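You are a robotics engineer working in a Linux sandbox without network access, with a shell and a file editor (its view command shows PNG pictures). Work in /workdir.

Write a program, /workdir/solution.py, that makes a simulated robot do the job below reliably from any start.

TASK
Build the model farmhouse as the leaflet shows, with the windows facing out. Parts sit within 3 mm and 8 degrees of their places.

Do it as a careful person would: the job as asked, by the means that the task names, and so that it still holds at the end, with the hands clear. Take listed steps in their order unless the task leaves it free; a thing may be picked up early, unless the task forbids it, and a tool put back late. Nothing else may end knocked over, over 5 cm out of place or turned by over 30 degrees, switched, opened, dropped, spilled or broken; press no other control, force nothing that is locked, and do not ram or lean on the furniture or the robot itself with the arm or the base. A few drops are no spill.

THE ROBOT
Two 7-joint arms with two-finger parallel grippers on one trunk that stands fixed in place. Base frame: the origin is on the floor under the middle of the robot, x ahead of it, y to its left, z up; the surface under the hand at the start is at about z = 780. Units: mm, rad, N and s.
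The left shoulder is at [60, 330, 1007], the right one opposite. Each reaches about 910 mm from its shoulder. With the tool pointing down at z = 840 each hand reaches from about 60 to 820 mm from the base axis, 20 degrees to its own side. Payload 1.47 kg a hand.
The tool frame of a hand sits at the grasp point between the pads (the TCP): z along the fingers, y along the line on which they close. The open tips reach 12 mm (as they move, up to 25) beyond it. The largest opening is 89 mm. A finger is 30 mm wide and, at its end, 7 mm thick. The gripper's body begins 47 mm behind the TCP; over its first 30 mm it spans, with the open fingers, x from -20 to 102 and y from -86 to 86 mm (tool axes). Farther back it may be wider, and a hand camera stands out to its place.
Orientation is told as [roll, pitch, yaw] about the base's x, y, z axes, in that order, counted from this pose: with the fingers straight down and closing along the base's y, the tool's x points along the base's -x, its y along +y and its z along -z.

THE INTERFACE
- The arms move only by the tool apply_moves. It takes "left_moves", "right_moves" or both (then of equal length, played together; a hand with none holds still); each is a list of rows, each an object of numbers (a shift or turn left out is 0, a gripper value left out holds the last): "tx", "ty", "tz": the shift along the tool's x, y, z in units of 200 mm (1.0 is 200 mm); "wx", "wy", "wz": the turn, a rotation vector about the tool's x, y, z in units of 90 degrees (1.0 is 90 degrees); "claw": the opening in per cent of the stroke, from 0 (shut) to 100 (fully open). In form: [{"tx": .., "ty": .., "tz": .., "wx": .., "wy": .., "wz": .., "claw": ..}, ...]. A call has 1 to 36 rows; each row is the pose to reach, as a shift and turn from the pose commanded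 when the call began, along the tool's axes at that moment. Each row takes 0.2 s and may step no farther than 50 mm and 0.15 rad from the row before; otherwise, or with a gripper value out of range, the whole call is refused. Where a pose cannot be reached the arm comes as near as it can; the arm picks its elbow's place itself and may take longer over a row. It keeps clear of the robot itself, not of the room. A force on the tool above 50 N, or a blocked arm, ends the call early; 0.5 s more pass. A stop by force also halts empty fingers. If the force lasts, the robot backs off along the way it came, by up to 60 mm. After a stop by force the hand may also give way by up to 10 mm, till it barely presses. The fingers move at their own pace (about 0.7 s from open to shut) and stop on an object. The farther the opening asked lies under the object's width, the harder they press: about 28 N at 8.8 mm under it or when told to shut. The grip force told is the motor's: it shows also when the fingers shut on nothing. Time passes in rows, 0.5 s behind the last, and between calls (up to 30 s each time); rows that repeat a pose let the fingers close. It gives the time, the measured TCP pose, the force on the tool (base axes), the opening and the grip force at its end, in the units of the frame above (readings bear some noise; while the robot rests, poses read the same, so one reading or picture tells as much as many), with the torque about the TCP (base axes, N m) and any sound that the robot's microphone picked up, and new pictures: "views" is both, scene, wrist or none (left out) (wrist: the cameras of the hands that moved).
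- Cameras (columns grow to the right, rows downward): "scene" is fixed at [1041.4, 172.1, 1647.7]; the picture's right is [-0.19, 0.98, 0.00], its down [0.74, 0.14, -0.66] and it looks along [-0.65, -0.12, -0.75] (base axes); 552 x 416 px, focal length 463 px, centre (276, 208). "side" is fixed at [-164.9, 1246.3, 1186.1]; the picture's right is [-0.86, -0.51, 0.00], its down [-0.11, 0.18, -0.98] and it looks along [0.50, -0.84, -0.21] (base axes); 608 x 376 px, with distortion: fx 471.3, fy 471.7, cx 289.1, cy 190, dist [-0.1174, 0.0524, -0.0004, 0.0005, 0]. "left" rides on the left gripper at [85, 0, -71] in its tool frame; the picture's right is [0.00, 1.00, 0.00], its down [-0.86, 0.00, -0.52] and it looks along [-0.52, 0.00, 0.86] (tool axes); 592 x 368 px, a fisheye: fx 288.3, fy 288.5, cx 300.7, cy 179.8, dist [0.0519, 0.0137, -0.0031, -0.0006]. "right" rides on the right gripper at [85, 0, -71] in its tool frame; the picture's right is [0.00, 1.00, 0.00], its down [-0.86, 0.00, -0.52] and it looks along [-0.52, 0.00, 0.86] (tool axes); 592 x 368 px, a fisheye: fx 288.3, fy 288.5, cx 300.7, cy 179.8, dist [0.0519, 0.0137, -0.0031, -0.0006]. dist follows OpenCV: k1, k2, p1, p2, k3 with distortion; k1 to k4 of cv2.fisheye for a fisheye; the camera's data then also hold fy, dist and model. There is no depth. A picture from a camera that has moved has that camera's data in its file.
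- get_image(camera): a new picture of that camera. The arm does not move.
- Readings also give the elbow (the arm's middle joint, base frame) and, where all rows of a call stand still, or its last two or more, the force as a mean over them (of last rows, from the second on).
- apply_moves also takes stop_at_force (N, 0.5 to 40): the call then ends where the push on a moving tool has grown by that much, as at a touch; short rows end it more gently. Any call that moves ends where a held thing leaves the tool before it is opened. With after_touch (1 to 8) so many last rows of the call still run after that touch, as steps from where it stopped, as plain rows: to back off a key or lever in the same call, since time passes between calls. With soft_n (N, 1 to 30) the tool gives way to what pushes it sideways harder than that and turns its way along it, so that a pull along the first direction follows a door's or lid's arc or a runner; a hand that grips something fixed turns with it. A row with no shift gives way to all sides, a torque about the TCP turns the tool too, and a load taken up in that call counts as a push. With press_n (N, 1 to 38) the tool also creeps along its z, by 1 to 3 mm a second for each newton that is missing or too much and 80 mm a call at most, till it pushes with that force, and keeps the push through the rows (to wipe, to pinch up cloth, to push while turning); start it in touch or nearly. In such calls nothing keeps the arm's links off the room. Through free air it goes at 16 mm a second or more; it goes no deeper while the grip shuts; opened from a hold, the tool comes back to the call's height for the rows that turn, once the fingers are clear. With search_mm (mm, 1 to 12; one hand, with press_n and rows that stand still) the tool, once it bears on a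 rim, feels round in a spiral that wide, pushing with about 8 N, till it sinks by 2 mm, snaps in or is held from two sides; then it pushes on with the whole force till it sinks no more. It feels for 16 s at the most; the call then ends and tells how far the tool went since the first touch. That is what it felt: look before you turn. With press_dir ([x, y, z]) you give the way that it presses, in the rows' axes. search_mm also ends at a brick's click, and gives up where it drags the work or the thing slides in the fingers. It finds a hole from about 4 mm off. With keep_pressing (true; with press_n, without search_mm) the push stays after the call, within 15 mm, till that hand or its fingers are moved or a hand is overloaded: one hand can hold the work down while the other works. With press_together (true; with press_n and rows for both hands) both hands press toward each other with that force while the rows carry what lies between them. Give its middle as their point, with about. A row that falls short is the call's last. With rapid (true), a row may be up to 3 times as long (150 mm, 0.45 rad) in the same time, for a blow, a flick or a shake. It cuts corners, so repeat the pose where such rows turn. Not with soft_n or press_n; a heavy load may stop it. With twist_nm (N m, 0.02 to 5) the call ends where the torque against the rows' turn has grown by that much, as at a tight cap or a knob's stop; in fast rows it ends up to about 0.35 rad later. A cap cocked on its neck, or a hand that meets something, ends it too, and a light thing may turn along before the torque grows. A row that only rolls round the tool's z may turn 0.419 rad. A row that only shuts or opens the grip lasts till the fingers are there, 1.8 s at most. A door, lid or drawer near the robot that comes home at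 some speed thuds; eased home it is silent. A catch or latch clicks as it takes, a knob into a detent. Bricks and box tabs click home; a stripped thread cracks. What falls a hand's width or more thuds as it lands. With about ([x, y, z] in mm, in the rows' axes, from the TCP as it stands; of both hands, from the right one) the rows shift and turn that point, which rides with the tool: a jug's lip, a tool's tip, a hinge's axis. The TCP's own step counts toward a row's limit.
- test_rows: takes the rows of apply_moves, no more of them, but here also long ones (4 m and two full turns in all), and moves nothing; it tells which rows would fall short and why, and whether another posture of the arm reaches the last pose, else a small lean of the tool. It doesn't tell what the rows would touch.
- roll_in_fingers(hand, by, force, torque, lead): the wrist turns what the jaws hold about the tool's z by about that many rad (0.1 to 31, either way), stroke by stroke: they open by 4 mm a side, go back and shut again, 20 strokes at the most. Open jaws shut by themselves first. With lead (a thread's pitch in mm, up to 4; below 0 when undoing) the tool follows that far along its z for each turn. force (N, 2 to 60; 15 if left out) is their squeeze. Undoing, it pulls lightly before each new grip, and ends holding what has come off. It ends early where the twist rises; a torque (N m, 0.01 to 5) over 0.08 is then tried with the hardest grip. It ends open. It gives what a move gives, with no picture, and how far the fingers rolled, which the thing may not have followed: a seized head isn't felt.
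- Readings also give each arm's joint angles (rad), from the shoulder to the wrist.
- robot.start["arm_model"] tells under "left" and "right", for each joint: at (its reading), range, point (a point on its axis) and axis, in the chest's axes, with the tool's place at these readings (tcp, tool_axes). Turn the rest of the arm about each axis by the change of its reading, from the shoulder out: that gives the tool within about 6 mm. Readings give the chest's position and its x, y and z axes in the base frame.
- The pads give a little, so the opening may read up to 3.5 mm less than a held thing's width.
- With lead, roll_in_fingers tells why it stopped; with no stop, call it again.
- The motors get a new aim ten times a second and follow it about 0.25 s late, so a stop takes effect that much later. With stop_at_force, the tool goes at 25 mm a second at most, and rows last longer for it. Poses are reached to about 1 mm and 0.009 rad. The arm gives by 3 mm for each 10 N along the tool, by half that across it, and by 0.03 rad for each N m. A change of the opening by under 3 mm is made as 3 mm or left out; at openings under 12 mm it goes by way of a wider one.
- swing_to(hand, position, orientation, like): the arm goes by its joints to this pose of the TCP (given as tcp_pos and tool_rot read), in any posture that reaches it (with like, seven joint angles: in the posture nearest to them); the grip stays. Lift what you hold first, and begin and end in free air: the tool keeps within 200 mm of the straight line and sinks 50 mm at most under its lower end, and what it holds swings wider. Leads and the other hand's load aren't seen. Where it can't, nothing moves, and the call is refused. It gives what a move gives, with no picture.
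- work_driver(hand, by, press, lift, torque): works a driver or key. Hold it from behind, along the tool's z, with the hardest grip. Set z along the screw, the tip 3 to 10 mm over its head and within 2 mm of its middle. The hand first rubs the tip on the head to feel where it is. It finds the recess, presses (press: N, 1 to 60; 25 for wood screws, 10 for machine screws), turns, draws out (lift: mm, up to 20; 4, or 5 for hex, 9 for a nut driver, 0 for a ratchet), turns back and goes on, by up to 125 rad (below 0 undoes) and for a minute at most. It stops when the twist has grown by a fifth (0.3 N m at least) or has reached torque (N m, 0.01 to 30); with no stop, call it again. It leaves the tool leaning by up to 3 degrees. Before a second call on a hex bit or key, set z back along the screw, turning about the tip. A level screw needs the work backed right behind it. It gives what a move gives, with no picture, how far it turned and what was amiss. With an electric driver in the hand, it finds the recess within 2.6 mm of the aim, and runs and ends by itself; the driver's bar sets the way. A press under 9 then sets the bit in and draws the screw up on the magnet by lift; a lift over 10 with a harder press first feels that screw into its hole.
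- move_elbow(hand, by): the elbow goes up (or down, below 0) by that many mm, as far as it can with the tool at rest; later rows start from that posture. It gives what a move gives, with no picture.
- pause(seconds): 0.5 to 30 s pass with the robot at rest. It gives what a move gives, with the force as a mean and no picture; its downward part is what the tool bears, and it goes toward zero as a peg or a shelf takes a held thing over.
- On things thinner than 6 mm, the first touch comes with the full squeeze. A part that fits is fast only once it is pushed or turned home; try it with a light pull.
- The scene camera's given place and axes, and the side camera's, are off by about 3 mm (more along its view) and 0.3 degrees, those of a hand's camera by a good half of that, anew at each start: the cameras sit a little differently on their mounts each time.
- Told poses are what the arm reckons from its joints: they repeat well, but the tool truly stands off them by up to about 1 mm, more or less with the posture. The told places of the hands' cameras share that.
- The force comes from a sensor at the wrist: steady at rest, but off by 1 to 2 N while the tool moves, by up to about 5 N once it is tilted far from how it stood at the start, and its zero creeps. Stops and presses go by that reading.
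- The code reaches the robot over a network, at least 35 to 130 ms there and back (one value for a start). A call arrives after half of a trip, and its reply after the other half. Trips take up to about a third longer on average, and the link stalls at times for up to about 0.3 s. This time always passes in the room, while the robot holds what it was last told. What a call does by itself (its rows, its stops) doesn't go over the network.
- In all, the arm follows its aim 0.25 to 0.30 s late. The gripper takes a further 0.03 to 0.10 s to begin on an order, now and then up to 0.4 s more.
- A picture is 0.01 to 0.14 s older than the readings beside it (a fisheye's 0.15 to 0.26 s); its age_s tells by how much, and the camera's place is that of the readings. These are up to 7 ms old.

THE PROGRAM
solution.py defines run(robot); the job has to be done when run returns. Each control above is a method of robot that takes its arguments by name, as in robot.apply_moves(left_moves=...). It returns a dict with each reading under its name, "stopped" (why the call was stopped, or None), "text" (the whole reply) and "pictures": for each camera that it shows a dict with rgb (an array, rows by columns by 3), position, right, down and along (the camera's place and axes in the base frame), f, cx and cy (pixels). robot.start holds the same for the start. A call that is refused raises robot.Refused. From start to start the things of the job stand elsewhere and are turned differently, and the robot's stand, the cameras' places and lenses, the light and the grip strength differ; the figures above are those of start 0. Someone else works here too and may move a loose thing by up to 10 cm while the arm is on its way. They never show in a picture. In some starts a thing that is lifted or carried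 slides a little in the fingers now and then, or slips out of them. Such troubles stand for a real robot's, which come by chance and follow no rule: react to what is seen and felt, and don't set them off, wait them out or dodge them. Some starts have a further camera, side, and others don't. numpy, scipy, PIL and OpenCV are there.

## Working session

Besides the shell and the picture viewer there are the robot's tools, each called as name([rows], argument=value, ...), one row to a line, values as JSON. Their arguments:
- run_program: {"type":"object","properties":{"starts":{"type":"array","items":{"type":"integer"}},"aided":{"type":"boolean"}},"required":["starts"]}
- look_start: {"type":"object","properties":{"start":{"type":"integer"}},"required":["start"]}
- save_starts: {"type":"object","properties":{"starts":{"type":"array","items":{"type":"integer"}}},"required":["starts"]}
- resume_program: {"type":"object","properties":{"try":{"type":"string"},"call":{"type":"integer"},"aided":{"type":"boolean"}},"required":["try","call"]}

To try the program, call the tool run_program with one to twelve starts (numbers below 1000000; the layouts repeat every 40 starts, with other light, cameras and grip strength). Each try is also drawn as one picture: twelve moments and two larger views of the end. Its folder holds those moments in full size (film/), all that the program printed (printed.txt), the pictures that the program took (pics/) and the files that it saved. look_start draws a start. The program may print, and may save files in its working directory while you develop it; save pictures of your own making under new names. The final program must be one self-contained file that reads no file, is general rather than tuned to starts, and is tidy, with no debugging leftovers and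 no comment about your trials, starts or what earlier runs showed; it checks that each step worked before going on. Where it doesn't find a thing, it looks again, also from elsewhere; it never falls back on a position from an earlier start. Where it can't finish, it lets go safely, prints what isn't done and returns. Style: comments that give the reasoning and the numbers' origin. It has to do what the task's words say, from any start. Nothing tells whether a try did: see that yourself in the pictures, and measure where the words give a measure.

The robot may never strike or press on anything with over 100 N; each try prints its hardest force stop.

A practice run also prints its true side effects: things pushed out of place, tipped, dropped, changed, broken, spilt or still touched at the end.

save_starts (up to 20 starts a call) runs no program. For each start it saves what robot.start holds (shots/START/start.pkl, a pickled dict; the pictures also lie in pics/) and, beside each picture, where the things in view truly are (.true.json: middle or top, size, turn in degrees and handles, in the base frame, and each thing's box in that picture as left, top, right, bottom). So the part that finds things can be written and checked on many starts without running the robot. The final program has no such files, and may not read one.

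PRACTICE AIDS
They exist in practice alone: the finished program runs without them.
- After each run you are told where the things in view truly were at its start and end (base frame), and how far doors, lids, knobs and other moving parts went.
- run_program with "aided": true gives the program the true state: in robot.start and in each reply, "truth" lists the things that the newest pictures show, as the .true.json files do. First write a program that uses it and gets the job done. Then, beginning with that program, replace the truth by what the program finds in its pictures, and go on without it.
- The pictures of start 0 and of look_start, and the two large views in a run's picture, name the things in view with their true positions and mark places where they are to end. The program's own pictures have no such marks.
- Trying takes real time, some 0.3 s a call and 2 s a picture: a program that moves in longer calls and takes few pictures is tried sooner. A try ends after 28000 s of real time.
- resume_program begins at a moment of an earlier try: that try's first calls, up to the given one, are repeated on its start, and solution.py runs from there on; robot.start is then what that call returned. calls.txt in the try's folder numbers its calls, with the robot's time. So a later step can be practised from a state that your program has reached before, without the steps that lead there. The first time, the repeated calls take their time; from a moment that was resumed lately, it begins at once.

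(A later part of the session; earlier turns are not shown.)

View /tmp/a.png

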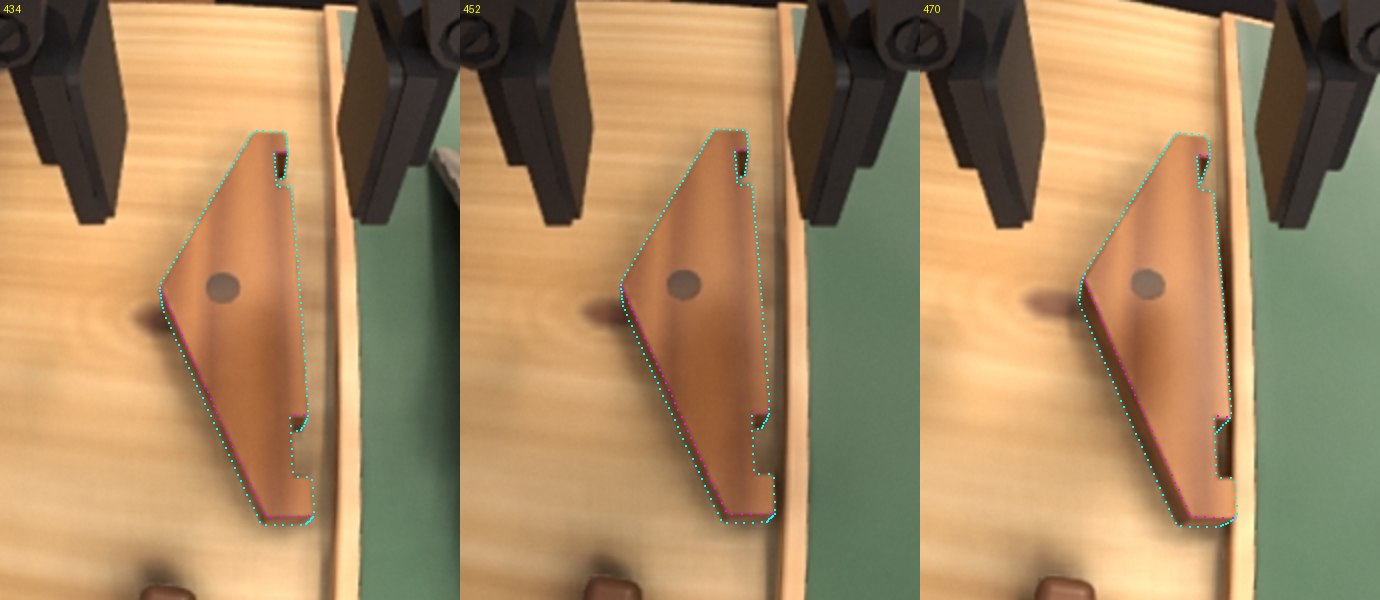

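```bash
cd /workdir && wc -l src/*.py && cat build.sh && cat src/a_geometry.py src/b_models.py
```

```text
  207 src/a_geometry.py
  187 src/b_models.py
  148 src/c_view.py
  123 src/d_arm.py
  154 src/e_scene.py
  278 src/f_find.py
  183 src/g_plan.py
  202 src/h_handle.py
  341 src/i_job.py
 1823 total
cd /workdir; cat src/[a-z]_*.py > solution.py; if [ "$1" = diag ]; then cat dev/diag.py >> solution.py; fi; python -m py_compile solution.py && wc -l solution.py
import collections
import contextlib
import functools
import itertools

import cv2
import numpy as np
from scipy import ndimage
from scipy.spatial import ConvexHull
from scipy.spatial.transform import Rotation

# ----------------------------------------------------------------------------------------------
# Geometry. A pose is a 4 x 4 matrix; lengths are mm, angles are degrees unless said otherwise.
# ----------------------------------------------------------------------------------------------
X, Y, Z = np.eye(3)


def turn(axis, degrees):
    T = np.eye(4)
    T[:3, :3] = cv2.Rodrigues(np.radians(degrees) * np.asarray(axis, float))[0]
    return T


def shift(x=0.0, y=0.0, z=0.0):
    T = np.eye(4)
    T[:3, 3] = x, y, z
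    return T


def inv(T):
    out = np.eye(4)
    out[:3, :3] = T[:3, :3].T
    out[:3, 3] = -T[:3, 3] @ T[:3, :3]
    return out


def apply(T, points):
    return np.asarray(points) @ T[:3, :3].T + T[:3, 3]


def unit(v):
    v = np.asarray(v, float)
    return v / np.maximum(np.linalg.norm(v, axis=-1, keepdims=True), 1e-9)


def dot(a, b):
    return np.einsum('...i,...i->...', a, b)


def angle_of(cosine):
    return np.degrees(np.arccos(np.clip(cosine, -1, 1)))


def rotvec(R):
    return Rotation.from_matrix(R[:3, :3]).as_rotvec()


def nudge(T, step):
    """T shifted by step[:3] and turned about its own origin by step[3:] (rad), in outer axes."""
    out = T.copy()
    out[:3, :3] = cv2.Rodrigues(np.asarray(step[3:], float))[0] @ T[:3, :3]
    out[:3, 3] += step[:3]
    return out


def difference(A, B):
    """The step that nudges B onto A."""
    return np.concatenate([A[:3, 3] - B[:3, 3], rotvec(A[:3, :3] @ B[:3, :3].T)])


def apart(A, B):
    step = difference(A, B)
    return np.linalg.norm(step[:3]), np.degrees(np.linalg.norm(step[3:]))


def about(point, R):
    """The turn R, made about a point."""
    return shift(*point) @ R @ shift(*-np.asarray(point))


def grid(*axes):
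    """All points of the grid over these axes; the last index runs over the coordinates."""
    return np.stack(np.meshgrid(*axes, indexing='ij'), -1).astype(float)


def heading(v):
    return np.degrees(np.arctan2(v[..., 1], v[..., 0]))


def box(x, y, z, paint):
    """A single number stands for a range that is even about zero."""
    ranges = [(-r, r) if np.isscalar(r) else r for r in (x, y, z)]
    return np.array(list(itertools.product(*ranges)), float), paint


def prism(outline_xz, y, paint):
    ends = (-y, y) if np.isscalar(y) else y
    return np.array([(x, e, z) for x, z in outline_xz for e in ends], float), paint


def lathe(profile_rz, paint, x=0.0, y=0.0, sides=20):
    angles = np.arange(sides) * 2 * np.pi / sides
    return np.array([(x + r * np.cos(a), y + r * np.sin(a), z)
                     for r, z in profile_rz for a in angles]), paint


def posed(T, pieces):
    return [(apply(T, corners), paint) for corners, paint in pieces]


class Solid:
    """A union of convex pieces, each given as (corners, paint), for ray and distance queries."""

    def __init__(self, pieces):
        self.pieces = pieces
        self.hulls = [ConvexHull(corners) for corners, _ in pieces]
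        planes = [h.equations[np.unique(h.equations.round(4) + 0.0, axis=0, return_index=True)[1]]
                  for h in self.hulls]
        self.starts = np.cumsum([0] + [len(p) for p in planes[:-1]])
        self.planes = np.vstack(planes).astype(np.float32)
        self.corners = np.vstack([corners for corners, _ in pieces])
        self.low, self.high = self.corners.min(0), self.corners.max(0)
        self.middle = (self.low + self.high) / 2
        self.radius = np.linalg.norm(self.corners - self.middle, axis=1).max()

    def gaps(self, points):
        """Distance of each point from each piece (below 0 inside; too small off a corner)."""
        heights = self.planes[:, :3] @ points.T.astype(np.float32) + self.planes[:, 3:]
        return np.maximum.reduceat(heights, self.starts).T

    def hides(self, eye, points):
        """Which of the points have a piece between them and the eye."""
        hidden = np.zeros(len(points), bool)
        rays = points - eye
        nearest = np.clip(rays @ (self.middle - eye) / dot(rays, rays), 0, 1)
        close = np.linalg.norm(eye + nearest[:, None] * rays - self.middle, axis=1) < self.radius
        if close.any():
            slope = self.planes[:, :3] @ rays[close].T.astype(np.float32)
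            slope[np.abs(slope) < 1e-6] = 1e-6
            crossing = -(self.planes[:, :3] @ eye.astype(np.float32) + self.planes[:, 3])[:, None] / slope
            enter = np.maximum.reduceat(np.where(slope < 0, crossing, 0), self.starts)
            leave = np.minimum.reduceat(np.where(slope > 0, crossing, 1), self.starts)
            hidden[close] = (np.maximum(enter, 0) < np.minimum(leave, 1)).any(0)
        return hidden


class Shape(Solid):
    """A solid with sample points on its edges (to fit it to pictures) and on its faces."""

    def __init__(self, pieces, spacing=2.5):
        super().__init__(pieces)
        self.paints = np.array([paint for _, paint in pieces])
        self._sample_edges(spacing)
        self._sample_faces(spacing)

    def _cover(self, points, owner):
        """The other piece that each point lies in, or -1."""
        gaps = self.gaps(points)
        gaps[np.arange(len(points)), owner] = 1
        return np.where(gaps.min(1) < 0, gaps.argmin(1), -1)

    def _sample_edges(self, spacing):
        rows, first = [], 0
        for k, hull in enumerate(self.hulls):
            for i, j in {(min(i, j), max(i, j)) for i, near in enumerate(hull.neighbors) for j in near}:
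                normals = hull.equations[[i, j], :3]
                if normals[0] @ normals[1] > 0.9999:
                    continue
                a, b = np.intersect1d(hull.simplices[i], hull.simplices[j])
                along = hull.points[b] - hull.points[a]
                inward, widths = [], []
                for plane, other in ((hull.equations[i], normals[1]), (hull.equations[j], normals[0])):
                    way = unit(np.cross(plane[:3], along))
                    inward.append(-way if way @ other > 0 else way)
                    face = hull.points[np.abs(hull.points @ plane[:3] + plane[3]) < 1e-3]
                    widths.append(((face - hull.points[a]) @ inward[-1]).max())
                count = max(1, round(np.linalg.norm(along) / spacing))
                rows += [(first + a, first + b, (n + 0.5) / count, k, normals, inward, widths) for n in range(count)]
            first += len(hull.points)
        a, b, share, owner, normals, inward, widths = map(np.array, zip(*rows))
        points = self.corners[a] + share[:, None] * (self.corners[b] - self.corners[a])
        # An edge shows where both its faces lie bare, or where one runs into another paint.
        cover = np.stack([self._cover(points + 0.1 * normals[:, f] + 0.15 * inward[:, f], owner) for f in (0, 1)], 1)
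        bare = cover < 0
        seam = (bare.sum(1) == 1) & (self.paints[cover.max(1)] != self.paints[owner])
        keep = bare.all(1) | seam
        self.edge, self.edge_way = points[keep], unit(self.corners[b] - self.corners[a])[keep]
        self.edge_normals, self.edge_widths, self.edge_bare = normals[keep], widths[keep], bare[keep]
        self.edge_out = unit(((normals + inward * seam[:, None, None]) * bare[..., None]).sum(1))[keep]
        self.edge_sharp = dot(normals[:, 0], normals[:, 1])[keep] < np.cos(np.radians(33))

    def _sample_faces(self, spacing):
        random = np.random.default_rng(0)
        points, normals, owner = [], [], []
        for k, hull in enumerate(self.hulls):
            corners = hull.points[hull.simplices]
            area = np.linalg.norm(np.cross(corners[:, 1] - corners[:, 0], corners[:, 2] - corners[:, 0]), axis=1) / 2
            count = int(area.sum() / (1.2 * spacing) ** 2) + 4
            face = np.searchsorted(np.cumsum(area), (np.arange(count) + 0.5) / count * area.sum())
            points.append(np.einsum('ij,ijk->ik', random.dirichlet((1, 1, 1), count), corners[face]))
            normals.append(hull.equations[face, :3])
            owner.append(np.full(count, k))
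        points, normals, owner = map(np.concatenate, (points, normals, owner))
        keep = self._cover(points + 0.1 * normals, owner) < 0
        self.face, self.face_normal, self.face_paint = points[keep], normals[keep], self.paints[owner[keep]]




# ----------------------------------------------------------------------------------------------
# The kit. Sizes were measured in close pictures. They are those of the edges as they show, which
# the bevels put up to 0.7 mm inside the true size.
# ----------------------------------------------------------------------------------------------
BOTH = (-1, 1)
TABLE_Z, MAT_Z = 780.0, 789.0
# A paint's tone on a level face, as logarithms against the mat's: brightness, red over green, green over blue.
PAINTS = {'pine': (0.47, 0.39, 0.15), 'larch': (0.02, 0.57, 0.2), 'dark': (-0.25, 0.42, 0.0), 'lawn': (0.12, 0.08, 0.29),
          'white': (0.72, 0.23, -0.1), 'stone': (0.1, 0.22, -0.1), 'slate': (0.1, 0.28, -0.1), 'water': (0.4, -0.18, -0.4),
          'red': (0.0, 1.1, -0.08)}
UPRIGHT, ON_SIDE, ON_END = np.eye(4), turn(X, 90), turn(Y, 90)


def beam(length, paint):
    """14 wide and 18 high, with a notch 16 wide in top and bottom, 10 from either end."""
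    inner, outer, end = length / 2 - 26.1, length / 2 - 10.15, length / 2 - 0.5
    return [box(inner, 6.75, 8.3, paint),
            *(box((s * inner, s * outer), 6.75, 4.0, paint) for s in BOTH),
            *(box((s * outer, s * end), 6.75, 8.3, paint) for s in BOTH)]


def spins(count):
    return [turn(Z, 360 * k / count) for k in range(count)]


def pinch(spin, width, across, heights):
    """A way to hold a part. In axes turned by spin the pads close along y, width apart, on the
    patch that spans the ranges across (x) and heights (z)."""
    x, z = (np.linspace(*r, 1 + int(r[1] - r[0])) for r in (across, heights))
    return spin, width, grid(x, 0, z).reshape(-1, 3)


class Kind:
    """twins are the turns that leave the part the same; rests are the ways it can lie. sought is
    the shape by which it is searched for, if that is not its own."""

    def __init__(self, name, pieces, twins, rests=(UPRIGHT,), pinches=(), spacing=2.0, sought=None):
        self.name, self.twins, self.rests, self.pinches = name, np.array(twins), rests, pinches
        self.shape = Shape(pieces, spacing)
        self.sought = sought or self.shape
        self.ups = np.concatenate([(rest @ self.twins)[:, 2, :3] for rest in rests])

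    def rest_angle(self, T):
        """How far the part at T leans from the nearest way that it can lie."""
        return angle_of((self.ups @ T[2, :3]).max())

    def same_way_up(self, T, other):
        return ((T @ self.twins)[:, 2, :3] @ other[2, :3]).max() > 0.7

    def is_upright(self, T):
        return self.same_way_up(T, UPRIGHT)

    def twin_near(self, T, other):
        """The same placing of the part as T, written so that it is turned least from other."""
        return max(T @ self.twins, key=lambda same: np.sum(same[:3, :3] * other[:3, :3]))

    def misfit(self, T, other):
        """How far apart two placings are: the mm between their middles, and the degrees."""
        middle = shift(*self.shape.middle)
        distance, angle = apart(self.twin_near(T, other) @ middle, other @ middle)
        is_round = len(self.twins) > 4
        return distance, angle_of(T[:3, 2] @ other[:3, 2]) if is_round else angle

    def settled(self, T):
        """T made level, if it is within the pictures' error (2 mm) of a way that the part can lie."""
        up = T[:3, :3] @ self.ups[(self.ups @ T[2, :3]).argmax()]
        level = about(apply(T, self.shape.middle), turn(unit(np.cross(up, Z)), self.rest_angle(T))) @ T
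        return level if np.abs(apply(level, self.shape.corners) - apply(T, self.shape.corners)).max() < 2 else T


FLIPS = [UPRIGHT, turn(Y, 180), turn(Z, 180), turn(X, 180)]
SHORT = Kind('short beam', beam(108, 'pine'), FLIPS, [UPRIGHT, ON_SIDE],
             [pinch(UPRIGHT, 14, (-53.5, 53.5), (-8, 8)), pinch(ON_SIDE, 18, (-28, 28), (-6.5, 6.5))])
LONG = Kind('long beam', beam(128, 'larch'), FLIPS, [UPRIGHT, ON_SIDE],
            [pinch(UPRIGHT, 14, (-63.5, 63.5), (-8, 8)), pinch(ON_SIDE, 18, (-38, 38), (-6.5, 6.5))])
# The windows stand 1.3 mm proud, so a pad has to lie on one of them fully or the beam sits askew.
WINDOW = Kind('window beam', [*beam(128, 'larch'), *(box((s * 14.2, s * 24), (-7.3, -6.75), 6, 'window') for s in BOTH)],
              FLIPS[:2], [UPRIGHT, ON_SIDE, inv(ON_SIDE)],
              [*(pinch(shift(s * 19, -0.65), 15.3, (-5, 5), (-8, 8)) for s in BOTH), LONG.pinches[1]])
GABLE = Kind('gable', [prism([(-63.7, 4.7), (-63.7, 11.4), (0, 39.8), (63.7, 11.4), (63.7, 4.7)], 6.9, 'larch'),
                       box(37.9, 6.9, (0, 4.7), 'larch'), *(box((s * 53.9, s * 63.7), 6.9, (0, 4.7), 'larch') for s in BOTH)],
             spins(2), [UPRIGHT, ON_SIDE],
             [pinch(UPRIGHT, 14, (-62, 62), (1, 37)), pinch(shift(z=20) @ ON_SIDE, 40, (-1, 1), (-6.5, 6.5))])
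TROUGH = Kind('trough', [box(8.5, 22.3, (0, 17.7), 'stone'), box(5.9, 18.9, (17.7, 18), 'water')],
              spins(2), [UPRIGHT, ON_END, turn(X, 180)],
              [pinch(turn(Z, 90), 18, (-22, 22), (1, 17)), pinch(UPRIGHT, 46, (-8, 8), (1, 17))], 1.5)
# The rail is toward -y; the two holes go over the pins of the ledge.
BALCONY = Kind('balcony', [box(35.5, 10.7, (0, 3.7), 'dark'), box(35.5, (-10.7, -7.1), (3.7, 21.5), 'dark'),
                           *(box((s * 32, s * 35.5), (-7.1, 10.7), (3.7, 21.5), 'dark') for s in BOTH),
                           *(lathe([(3.2, 3.7), (3.2, 4)], 'hole', s * 20, 1, 12) for s in BOTH)],
               spins(1), [UPRIGHT, ON_SIDE, inv(ON_SIDE), turn(X, 180)], [pinch(turn(Z, 90), 72, (-10, 10), (1, 21))], 1.5)
CHIMNEY = Kind('chimney', [box(8.9, 8.9, (0, 29), 'white'), box(9.7, 9.7, (29, 32.4), 'red')],
               spins(4), [UPRIGHT, ON_SIDE, turn(X, 180)], [pinch(spin, 19.4, (-9, 9), (14, 32)) for spin in spins(4)[:2]], 1.5)
TURRET = Kind('turret', [lathe([(10, 0), (10, 11.5)], 'larch'), lathe([(9, 11.5), (9, 28.6)], 'larch'),
                         lathe([(10, 28.6), (10, 32.6)], 'larch'), lathe([(2.6, 32.6), (2.6, 41.3)], 'pine', sides=12)],
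              spins(12), [UPRIGHT, ON_SIDE], [pinch(spin, 20, (0, 0), (1, 32)) for spin in spins(12)[:6]], 1.5)
SPIRE = Kind('spire', [lathe([(12.4, 0), (12.4, 9.1), (5.1, 20.8)], 'red'), lathe([(5.1, 20.8), (1, 34.7)], 'red')],
             spins(12), [UPRIGHT, turn(X, 114)], [pinch(spin, 24.8, (0, 0), (1, 9)) for spin in spins(12)[:6]], 1.5)
# The ridge runs along y, with the turret's pin toward -y. The block below drops between the gables.
ROOF = Kind('roof', [*(prism([(0, 30.6), (0, 35.8), (s * 77.9, 1.7), (s * 75.5, -2.9)], 65.8, 'slate') for s in BOTH),
                     box(7.7, 65.6, (32, 47.2), 'dark'), lathe([(2.6, 47.2), (2.6, 57.2)], 'pine', 0, -40, 12),
                     prism([(29, 21), (47, 13), (47, 27.5), (29, 27.5)], (25, 43), 'white'),
                     box((34.2, 41.8), (30.2, 37.8), (27.5, 37.4), 'pine'), box(10, 28, (16, 27), 'pine')],
            spins(1), [UPRIGHT], [pinch(turn(Z, 90), 16, (-30, 30), (36, 47))], 3.0)
# The origin is at the foot of the walls' middle. The balcony's ledge is toward -y, the trough's pit toward +x.
BASE = Kind('base', [*(box(x, (-87.9, 59.5), (0, 11.5), 'lawn') for x in ((-97.7, 69.8), (90.2, 97.7))),
                     *(box((69.8, 90.2), y, (0, z), 'lawn') for y, z in (((-87.9, -76.2), 11.5), ((-76.2, -27.8), 7), ((-27.8, 59.5), 11.5))),
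                     box(52.6, 42.8, (11.5, 47.3), 'white'),
                     *(piece for s in BOTH for piece in posed(shift(s * 46, 0, 47.7) @ turn(Z, 90), beam(108, 'pine'))),
                     box(33.8, (-69.8, -42.8), (42.9, 47.5), 'dark'),
                     *(lathe([(2, 47.5), (2, 55.5)], 'pine', s * 20, -57, 12) for s in BOTH)], spins(1), spacing=3.0)
LOGS, COURSE = (SHORT, LONG, WINDOW, GABLE), 9


def pair(kind, offset, z):
    """Two parts opposite each other, each with its -y side facing out."""
    return [(kind, BASE, turn(Z, yaw) @ shift(0, -offset, z)) for yaw in ((90, 270) if kind is SHORT else (0, 180))]


# The leaflet's steps in their order: each part, the part that locates it, and its place in that
# part's axes. Each course of beams is 9 mm higher than the last.
STEPS = [(TROUGH, BASE, shift(80, -52, 7)), (BALCONY, BASE, shift(0, -58, 47.8)),
         *pair(LONG, 36, 56.8), *pair(SHORT, 46, 65.8), *pair(WINDOW, 36, 74.8), *pair(SHORT, 46, 83.8),
         *pair(LONG, 36, 92.8), *pair(SHORT, 46, 101.8), *pair(GABLE, 36, 102), (ROOF, BASE, shift(z=111.4)),
         (TURRET, ROOF, shift(0, -40, 47.4)), (CHIMNEY, ROOF, shift(38, 34, 27.7)), (SPIRE, TURRET, shift(z=32.8))]

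# The board that the kit lies on (origin amid its top) and the leaflet's sheet (origin amid its foot).
BOARD = Shape([box(134.5, 459.5, (TABLE_Z - MAT_Z, 0), 'pine')], 8.0)
MAT = Shape([box(128.5, 453.5, (-0.3, 0), 'mat')], 8.0)
LEAFLET = Shape([box((0, 2), 214, (0, 299), 'white')], 8.0)
LEAFLET_PLACE = shift(154, -36, TABLE_Z + 2 - MAT_Z) @ turn(Y, 23)


# ----------------------------------------------------------------------------------------------
# The hand, in tool axes, measured in pictures that one hand took of the other.
# ----------------------------------------------------------------------------------------------
FULL_GAP = 88.7
CAMERA = shift(85, 0, -71) @ turn(Y, -31.15) @ turn(Z, 90)
DOWN = turn(Y, 180)


def tip_of(gap):
    """How far the tips reach beyond the TCP: the fingers swing on links of 55 mm."""
    return np.sqrt(55 ** 2 - (gap / 2 - 8.9) ** 2) - 30.04


def fingers(gap):
    """Each has a pad, a plate behind it and a rib behind that, all with rounded corners."""
    tip, pieces = tip_of(gap), []
    for half, back, front, radius, layer in ((14.7, 39.3, 1.1, 2.8, (0.15, 1.7)), (16.2, 40.8, 0.15, 4, (1.7, 6.9)),
                                             (7.9, 45, 9.6, 3.2, (6.9, 14))):
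        side = [(half, radius - back), (half - radius, -back), (half, -front - radius),
                (half - 0.29 * radius, -front - 0.29 * radius), (half - radius, -front)]
        outline = [(s * x, tip + z) for s in BOTH for x, z in side]
        pieces += [prism(outline, s * (gap / 2 + np.array(layer)), 'finger') for s in BOTH]
    return pieces


def linkage(gap):
    h, t = gap / 2, tip_of(gap)
    outline = [(h, t - 40), (h + 5, t - 34), (h + 17, t - 34), (h + 50, t - 66), (h + 44, t - 86), (12, -70), (12, -60)]
    return [(np.array([(x, s * y, z) for x in (-15, 15) for y, z in outline]), 'link') for s in BOTH]


BODY = [box((-24, 33), 53, (-100, -44), 'body'), box(38, 56, (-185, -100), 'body'), box((-58, -35), 25, (-120, -80), 'body'),
        prism([(38, -128), (38, -105), (76, -65), (100, -65), (110, -85), (100, -100)], 14, 'body'),
        lathe([(50, -300), (50, -185)], 'body', sides=10)]


@functools.cache
def hand(gap):
    """The hand at a whole number of mm of opening."""
    return Solid(fingers(gap) + linkage(gap) + BODY)


@functools.cache
def hand_as_part(gap):
    """For the other hand to keep clear of; 3 mm wider, since either arm may truly stand 1 mm off."""
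    return Kind('hand', [(corners + 3 * np.sign(corners) * X, paint) for corners, paint in hand(gap).pieces], spins(1), spacing=4.0)


@functools.cache
def hand_in_view(gap):
    """The part of it that its own camera sees."""
    return Solid(fingers(gap) + linkage(gap) + BODY[:1])
```

```bash
cd /workdir && cat src/c_view.py src/d_arm.py
```

```text
# ----------------------------------------------------------------------------------------------
# Pictures, and fitting a shape's edges to them.
# ----------------------------------------------------------------------------------------------
class View:
    """One picture of a hand camera that stood at pose. blockers are the (solid, pose) pairs of
    the hand and its load, which may stand in the picture. cast is the camera's colour cast."""

    def __init__(self, picture, pose, blockers=(), cast=(0, 0, 0)):
        self.pose, self.blockers, self.cast = pose, list(blockers), np.float32(cast)
        self.focal = np.array([picture['f'], picture['fy']])
        self.centre = np.array([picture['cx'], picture['cy']])
        self.dist = np.array(picture['dist'])
        self.rgb = np.asarray(picture['rgb'])
        self.size = np.array(self.rgb.shape[1::-1])
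        self.smooth = cv2.GaussianBlur(self.rgb.astype(np.float32), (0, 0), 0.7)
        self.slopes = [cv2.Scharr(self.smooth, cv2.CV_32F, 1 - k, k, scale=1 / 32) for k in (0, 1)]

    @property
    def eye(self):
        return self.pose[:3, 3]

    def tones(self):
        """The picture in the terms of PAINTS, with the mat's usual tone taken off."""
        mix = np.float32([[1 / 3, 1, 0], [1 / 3, -1, 1], [1 / 3, 0, -1]])
        return np.log(self.smooth + 8) @ mix - np.float32([4.65, -0.22, 0.2]) - self.cast

    def project(self, points):
        """OpenCV's fisheye model."""
        q = (points - self.eye) @ self.pose[:3, :3]
        off_axis = np.maximum(np.hypot(q[..., 0], q[..., 1]), 1e-9)
        angle = np.minimum(np.arctan2(off_axis, q[..., 2]), 1.5)
        a2, k = angle * angle, self.dist
        scale = angle * (1 + a2 * (k[0] + a2 * (k[1] + a2 * (k[2] + a2 * k[3])))) / off_axis
        return q[..., :2] * scale[..., None] * self.focal + self.centre

    def sees(self, points, others=(), border=4):
        pixels = self.project(points)
        seen = ((pixels > border) & (pixels < self.size - 1 - border)).all(-1)
        for solid, T in [*self.blockers, *others]:
            if seen.any():
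                back = inv(T)
                seen[seen] = ~solid.hides(apply(back, self.eye), apply(back, points[seen]))
        return seen


def sample(image, pixels):
    flat = pixels.reshape(len(pixels), -1, 2).astype(np.float32)
    values = cv2.remap(image, flat, None, cv2.INTER_LINEAR, borderMode=cv2.BORDER_REPLICATE)
    return values.reshape(pixels.shape[:-1] + image.shape[2:])


def visible_edges(shape, T, view, others):
    """The edge samples that should show in the picture, and which of them lie on the outline."""
    to_eye = apply(inv(T), view.eye) - shape.edge
    distance = np.linalg.norm(to_eye, axis=1, keepdims=True)
    facing = np.einsum('ifk,ik->if', shape.edge_normals, to_eye / distance)
    front = (facing > 0) & shape.edge_bare
    outline = front.sum(1) == 1
    # The two edges of a face that looks under 2.5 px wide blur into one: keep the outer one only.
    sliver = (front & (facing * shape.edge_widths * view.focal[0] / distance < 2.5)).any(1)
    index = np.flatnonzero(outline | (front.all(1) & shape.edge_sharp & ~sliver))
    lifted = apply(T, shape.edge[index] + 0.4 * shape.edge_out[index])
    index = index[view.sees(lifted, [(shape, T), *others])]
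    return index, outline[index], (sliver & shape.edge_sharp)[index]


def match_edges(shape, T, view, visible, reach):
    """Looks across each visible edge sample, up to reach px, for the picture's edge. Gives the
    points, how many px they move across the edge per mm, the px to go, a weight of 0 to 1, and
    the weight that a perfect edge would have there."""
    index, outline, sliver = visible
    points = apply(T, shape.edge[index])
    pixels = view.project(points)
    per_mm = (view.project(points[:, None] + 0.1 * np.eye(3)) - pixels[:, None]) / 0.1
    along = np.einsum('ik,ikj->ij', shape.edge_way[index] @ T[:3, :3].T, per_mm)
    end_on = np.linalg.norm(along, axis=1) < 0.2 * np.linalg.norm(per_mm, axis=(1, 2))
    along = unit(along)
    across = along[:, ::-1] * [1, -1]
    steps = np.arange(-np.ceil(reach) - 1, np.ceil(reach) + 1.1, 0.5)
    grid = (pixels[:, None, None] + steps[:, None, None] * across[:, None, None]
            + np.array([-1.0, 1.0])[:, None] * along[:, None, None])
    dx, dy = (sample(slope, grid).mean(2) for slope in view.slopes)
    slope_across = np.linalg.norm(dx * across[:, None, :1] + dy * across[:, None, 1:], axis=2)
    slope_along = np.linalg.norm(dx * along[:, None, :1] + dy * along[:, None, 1:], axis=2)
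    # Contrast counts against the local brightness, so that dark parts and dim rooms score alike.
    light = sample(view.smooth, grid[:, :, 0]).mean(2) + 30
    contrast = np.maximum(slope_across - 1.5 * slope_along - 1.0, 0) / light
    before, here, after = slope_across[:, :-2], slope_across[:, 1:-1], slope_across[:, 2:]
    strength = np.where((here >= before) & (here > after), contrast[:, 1:-1], 0)
    strength = strength / (strength + 0.04)
    best = (strength * np.exp(-(steps[1:-1] / reach) ** 2)).argmax(1)
    a, b, c, strength = (v[np.arange(len(best)), best] for v in (before, here, after, strength))
    offset = steps[1:-1][best] + 0.25 * (a - c) / np.minimum(a - 2 * b + c, -1e-6) * (strength > 0)
    wanted = np.where(outline, 1, 0.6) * np.where(sliver, 0.4, 1) * ~end_on
    return points, np.einsum('ikj,ij->ik', per_mm, across), offset, strength * wanted, wanted


def twist_rows(points, per_mm, origin):
    """How the edge offsets change with a nudge about origin."""
    return np.hstack([per_mm, np.cross(points - origin, per_mm)])




def fit(body, T, views, others, spread, reaches=(8, 5, 3, 2, 2), frame=None):
    """Moves a rigid body, a list of (shape, pose in the body), from T till its edges lie on those
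    in the pictures. spread is how far T may be off: three shifts and three turns, along the axes
    of frame (by default the base's axes, through the body's middle)."""
    frame = shift(*apply(T @ body[0][1], body[0][0].middle)) if frame is None else frame
    stiffness = 1 / np.concatenate([spread[:3], np.radians(spread[3:])]) ** 2
    axes, held, moved = np.kron(np.eye(2), frame[:3, :3]), inv(frame) @ T, np.zeros(6)
    for count, reach in enumerate(reaches):
        placed = [(shape, T @ local) for shape, local in body]
        if count % 3 == 0:
            visible = [[visible_edges(*item, view, [*others, *placed[:k], *placed[k + 1:]]) for view in views]
                       for k, item in enumerate(placed)]
        normal, pull = np.diag(stiffness), -stiffness * moved
        for item, by_view in zip(placed, visible):
            for view, edges in zip(views, by_view):
                if len(edges[0]):
                    points, per_mm, offset, weight, _ = match_edges(*item, view, edges, reach)
                    weight = weight / (1 + (offset / (0.35 * reach)) ** 2)
                    rows = twist_rows(points, per_mm, frame[:3, 3] + axes[:3, :3] @ moved[:3]) @ axes
                    normal += rows.T @ (rows * weight[:, None])
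                    pull += rows.T @ (weight * offset)
        moved += np.linalg.solve(normal, pull)
        T = nudge(frame, axes @ moved) @ held
    return T


def calibrate(picture, gap):
    """The camera's true place on its mount, from where its picture shows the fingers' outline."""
    view, both, links = View(picture, CAMERA), Shape(fingers(gap), 1.5), Solid(linkage(gap))
    # The mount is off by about 1 mm across the view, 1.7 mm along it, and 0.1 degrees.
    stiffness, moved = 1 / np.array([1, 1, 1.7, 0.002, 0.002, 0.002]) ** 2, np.zeros(6)
    for reach in (7, 5, 4, 3, 2, 2, 1.5, 1.5):
        view.pose = CAMERA @ nudge(UPRIGHT, moved)
        index, outline, _ = visible_edges(both, UPRIGHT, view, [(links, UPRIGHT)])
        behind = both.edge[index] + 0.6 * both.edge_out[index]
        behind += 60 * unit(behind - view.eye)
        keep = outline & ~both.hides(view.eye, behind) & ~links.hides(view.eye, behind)
        points, per_mm, offset, weight, _ = match_edges(both, UPRIGHT, view, (index[keep], True, False), reach)
        weight = 4 * weight / (1 + (offset / (0.35 * reach)) ** 2)
        rows = -twist_rows(points, per_mm, view.eye) @ np.kron(np.eye(2), CAMERA[:3, :3])
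        moved += np.linalg.solve(rows.T @ (rows * weight[:, None]) + np.diag(stiffness),
                                 rows.T @ (weight * offset) - stiffness * moved)
    return nudge(UPRIGHT, moved)


# ----------------------------------------------------------------------------------------------
# The arms.
# ----------------------------------------------------------------------------------------------
class Trouble(Exception):
    """A step did not go as it should."""


def between(A, B, share, extra_turns=0):
    """The poses at these shares of the way: the tool's z swings over directly while the tool
    rolls about it, the short way round unless extra turns are asked for."""
    axis = np.cross(A[:3, 2], B[:3, 2])
    swing = np.degrees(np.arctan2(np.linalg.norm(axis), A[:3, 2] @ B[:3, 2]))
    roll = heading((inv(turn(unit(axis), swing) @ A) @ B)[:3, 0]) + 360 * extra_turns
    poses = np.array([turn(unit(axis), s * swing) @ A @ turn(Z, s * roll) for s in share])
    poses[:, :3, 3] = A[:3, 3] + np.outer(share, B[:3, 3] - A[:3, 3])
    return poses, swing, roll


def line(A, B, step=45, extra_turns=0):
    """Poses from A to B, at most step mm and 8 degrees apart (a row may take 50 mm and 8.6)."""
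    _, swing, roll = between(A, B, [1], extra_turns)
    count = int(max(apart(A, B)[0] / step, np.hypot(swing, roll) / 8)) + 1
    return between(A, B, np.arange(1, count + 1) / count, extra_turns)[0]


class Arm:
    # From robot.start['arm_model']: shoulder to elbow to wrist, and from there aside and along to the TCP.
    UPPER, FORE, ASIDE, ALONG = 297.7, 351.2, 76, 247

    def __init__(self, robot, name):
        self.robot, self.name, self.side = robot, name, 1 if name == 'left' else -1
        self.shoulder = np.array([60, 330 * self.side, 1007.0])
        self.load, self.grip, self.width = None, None, None
        self.cast, self.refused = np.zeros(3), []
        self.mount = calibrate(robot.start['pictures'][name], robot.start[f'{name}_finger_gap'])
        self.read(robot.start)

    def read(self, reply):
        self.pose = shift(*reply[f'{self.name}_tcp_pos'])
        self.pose[:3, :3] = Rotation.from_euler('xyz', reply[f'{self.name}_tool_rot']).as_matrix() @ DOWN[:3, :3]
        self.gap = reply[f'{self.name}_finger_gap']
        self.roll = np.degrees(reply[f'{self.name}_joint angles'][6])
        self.force = np.array(reply[f'{self.name}_wrist_force'])
        if self.load:
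            self.load.pose = self.pose @ self.grip
        picture = (reply.get('pictures') or {}).get(self.name)
        blockers = [(hand_in_view(round(self.gap)), self.pose)]
        self.view = picture and View(picture, self.pose @ CAMERA @ self.mount, blockers, self.cast)

    def posture(self, poses):
        """An estimate for each tool pose, with the elbow up and a little outward: the reach to
        spare, the wrist's bend, the last joint's angle, and the places of wrist and elbow."""
        x, z = poses[..., :3, 0], poses[..., :3, 2]
        flange = poses[..., :3, 3] - self.ALONG * z
        forearm, lean = flange - self.shoulder, np.array([0, 0.3 * self.side, 1])
        for _ in range(4):
            outward = unit(forearm - dot(forearm, z)[..., None] * z)
            wrist = flange - self.ASIDE * outward
            span, way = np.linalg.norm(wrist - self.shoulder, axis=-1, keepdims=True), unit(wrist - self.shoulder)
            up = unit(lean - dot(lean, way)[..., None] * way)
            along = (span ** 2 + self.UPPER ** 2 - self.FORE ** 2) / (2 * span)
            elbow = self.shoulder + along * way + np.sqrt(np.maximum(self.UPPER ** 2 - along ** 2, 0)) * up
            # The elbow is cranked: the forearm's axis runs 12.7 degrees below the line to the wrist.
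            forearm = unit(wrist - elbow)
            forearm += np.tan(np.radians(12.7)) * np.cross(np.cross(up, way), forearm)
        bend = angle_of(dot(unit(forearm), z))
        roll = -self.side * np.degrees(np.arctan2(dot(np.cross(outward, x), z), dot(outward, x)))
        return self.UPPER + self.FORE - span[..., 0], bend, roll, wrist, elbow

    def strain(self, poses):
        """0 for an easy pose, 1 or more for one that is out of reach or too near a limit: the arm
        stretched or folded, the wrist straight, or the last joint near its end at 175 degrees."""
        spare, bend, roll, _, _ = self.posture(poses)
        return np.max([1 - (spare - 6) / 50, (spare - 340) / 60, 1 - (bend - 12) / 25, (np.abs(roll) - 135) / 30,
                       np.zeros_like(spare)], axis=0)

    def rows(self, poses, gap=None):
        rows, last = [], np.zeros(3)
        for T in inv(self.pose) @ np.asarray(poses):
            w = rotvec(T)
            last = min(w, w - 2 * np.pi * unit(w), key=lambda v: np.linalg.norm(v - last))
            rows.append(dict(zip(('tx', 'ty', 'tz', 'wx', 'wy', 'wz'), map(float, [*T[:3, 3] / 200, *last / (np.pi / 2)]))))
            if gap is not None:
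                rows[-1]['claw'] = float(np.clip(100 * gap / FULL_GAP, 0, 100))
        return {f'{self.name}_moves': rows}

    def can_follow(self, poses):
        """The robot's own word on it: it also knows its joints' ranges, its trunk and the other arm."""
        picked = np.unique(np.linspace(0, len(poses) - 1, 36).round().astype(int))
        try:
            return 'every row is in reach' in self.robot.test_rows(**self.rows(np.asarray(poses)[picked]))['text']
        except self.robot.Refused:
            return False

    def follow(self, poses, gap=None, look=False, **options):
        """Goes through the poses, one row each. Tells why it stopped, or None."""
        # A picture is up to 0.26 s old and the arm 0.3 s late: three rows at rest let it settle.
        poses = [*poses, *[poses[-1]] * 3 * look]
        for first in range(0, len(poses), 36):
            distance, angle = apart(self.pose, poses[first])
            if distance > 49.5 or angle > 8.55:
                return 'it fell short'
            views = 'wrist' if look and first + 36 >= len(poses) else 'none'
            reply = self.robot.apply_moves(**self.rows(poses[first:first + 36], gap), views=views, **options)
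            self.read(reply)
            if reply['stopped']:
                return reply['stopped']
        return None

    def holds(self):
        """Empty fingers close to 6 mm under the load's width."""
        return self.gap > self.width - 3

    def set_gap(self, gap):
        # A part that skids between the closing fingers counts as having left them, which ends the call.
        if self.follow([self.pose] * 2, gap):
            self.follow([self.pose] * 2, gap)

    def look(self):
        self.follow([self.pose], look=True)
        return self.view
```

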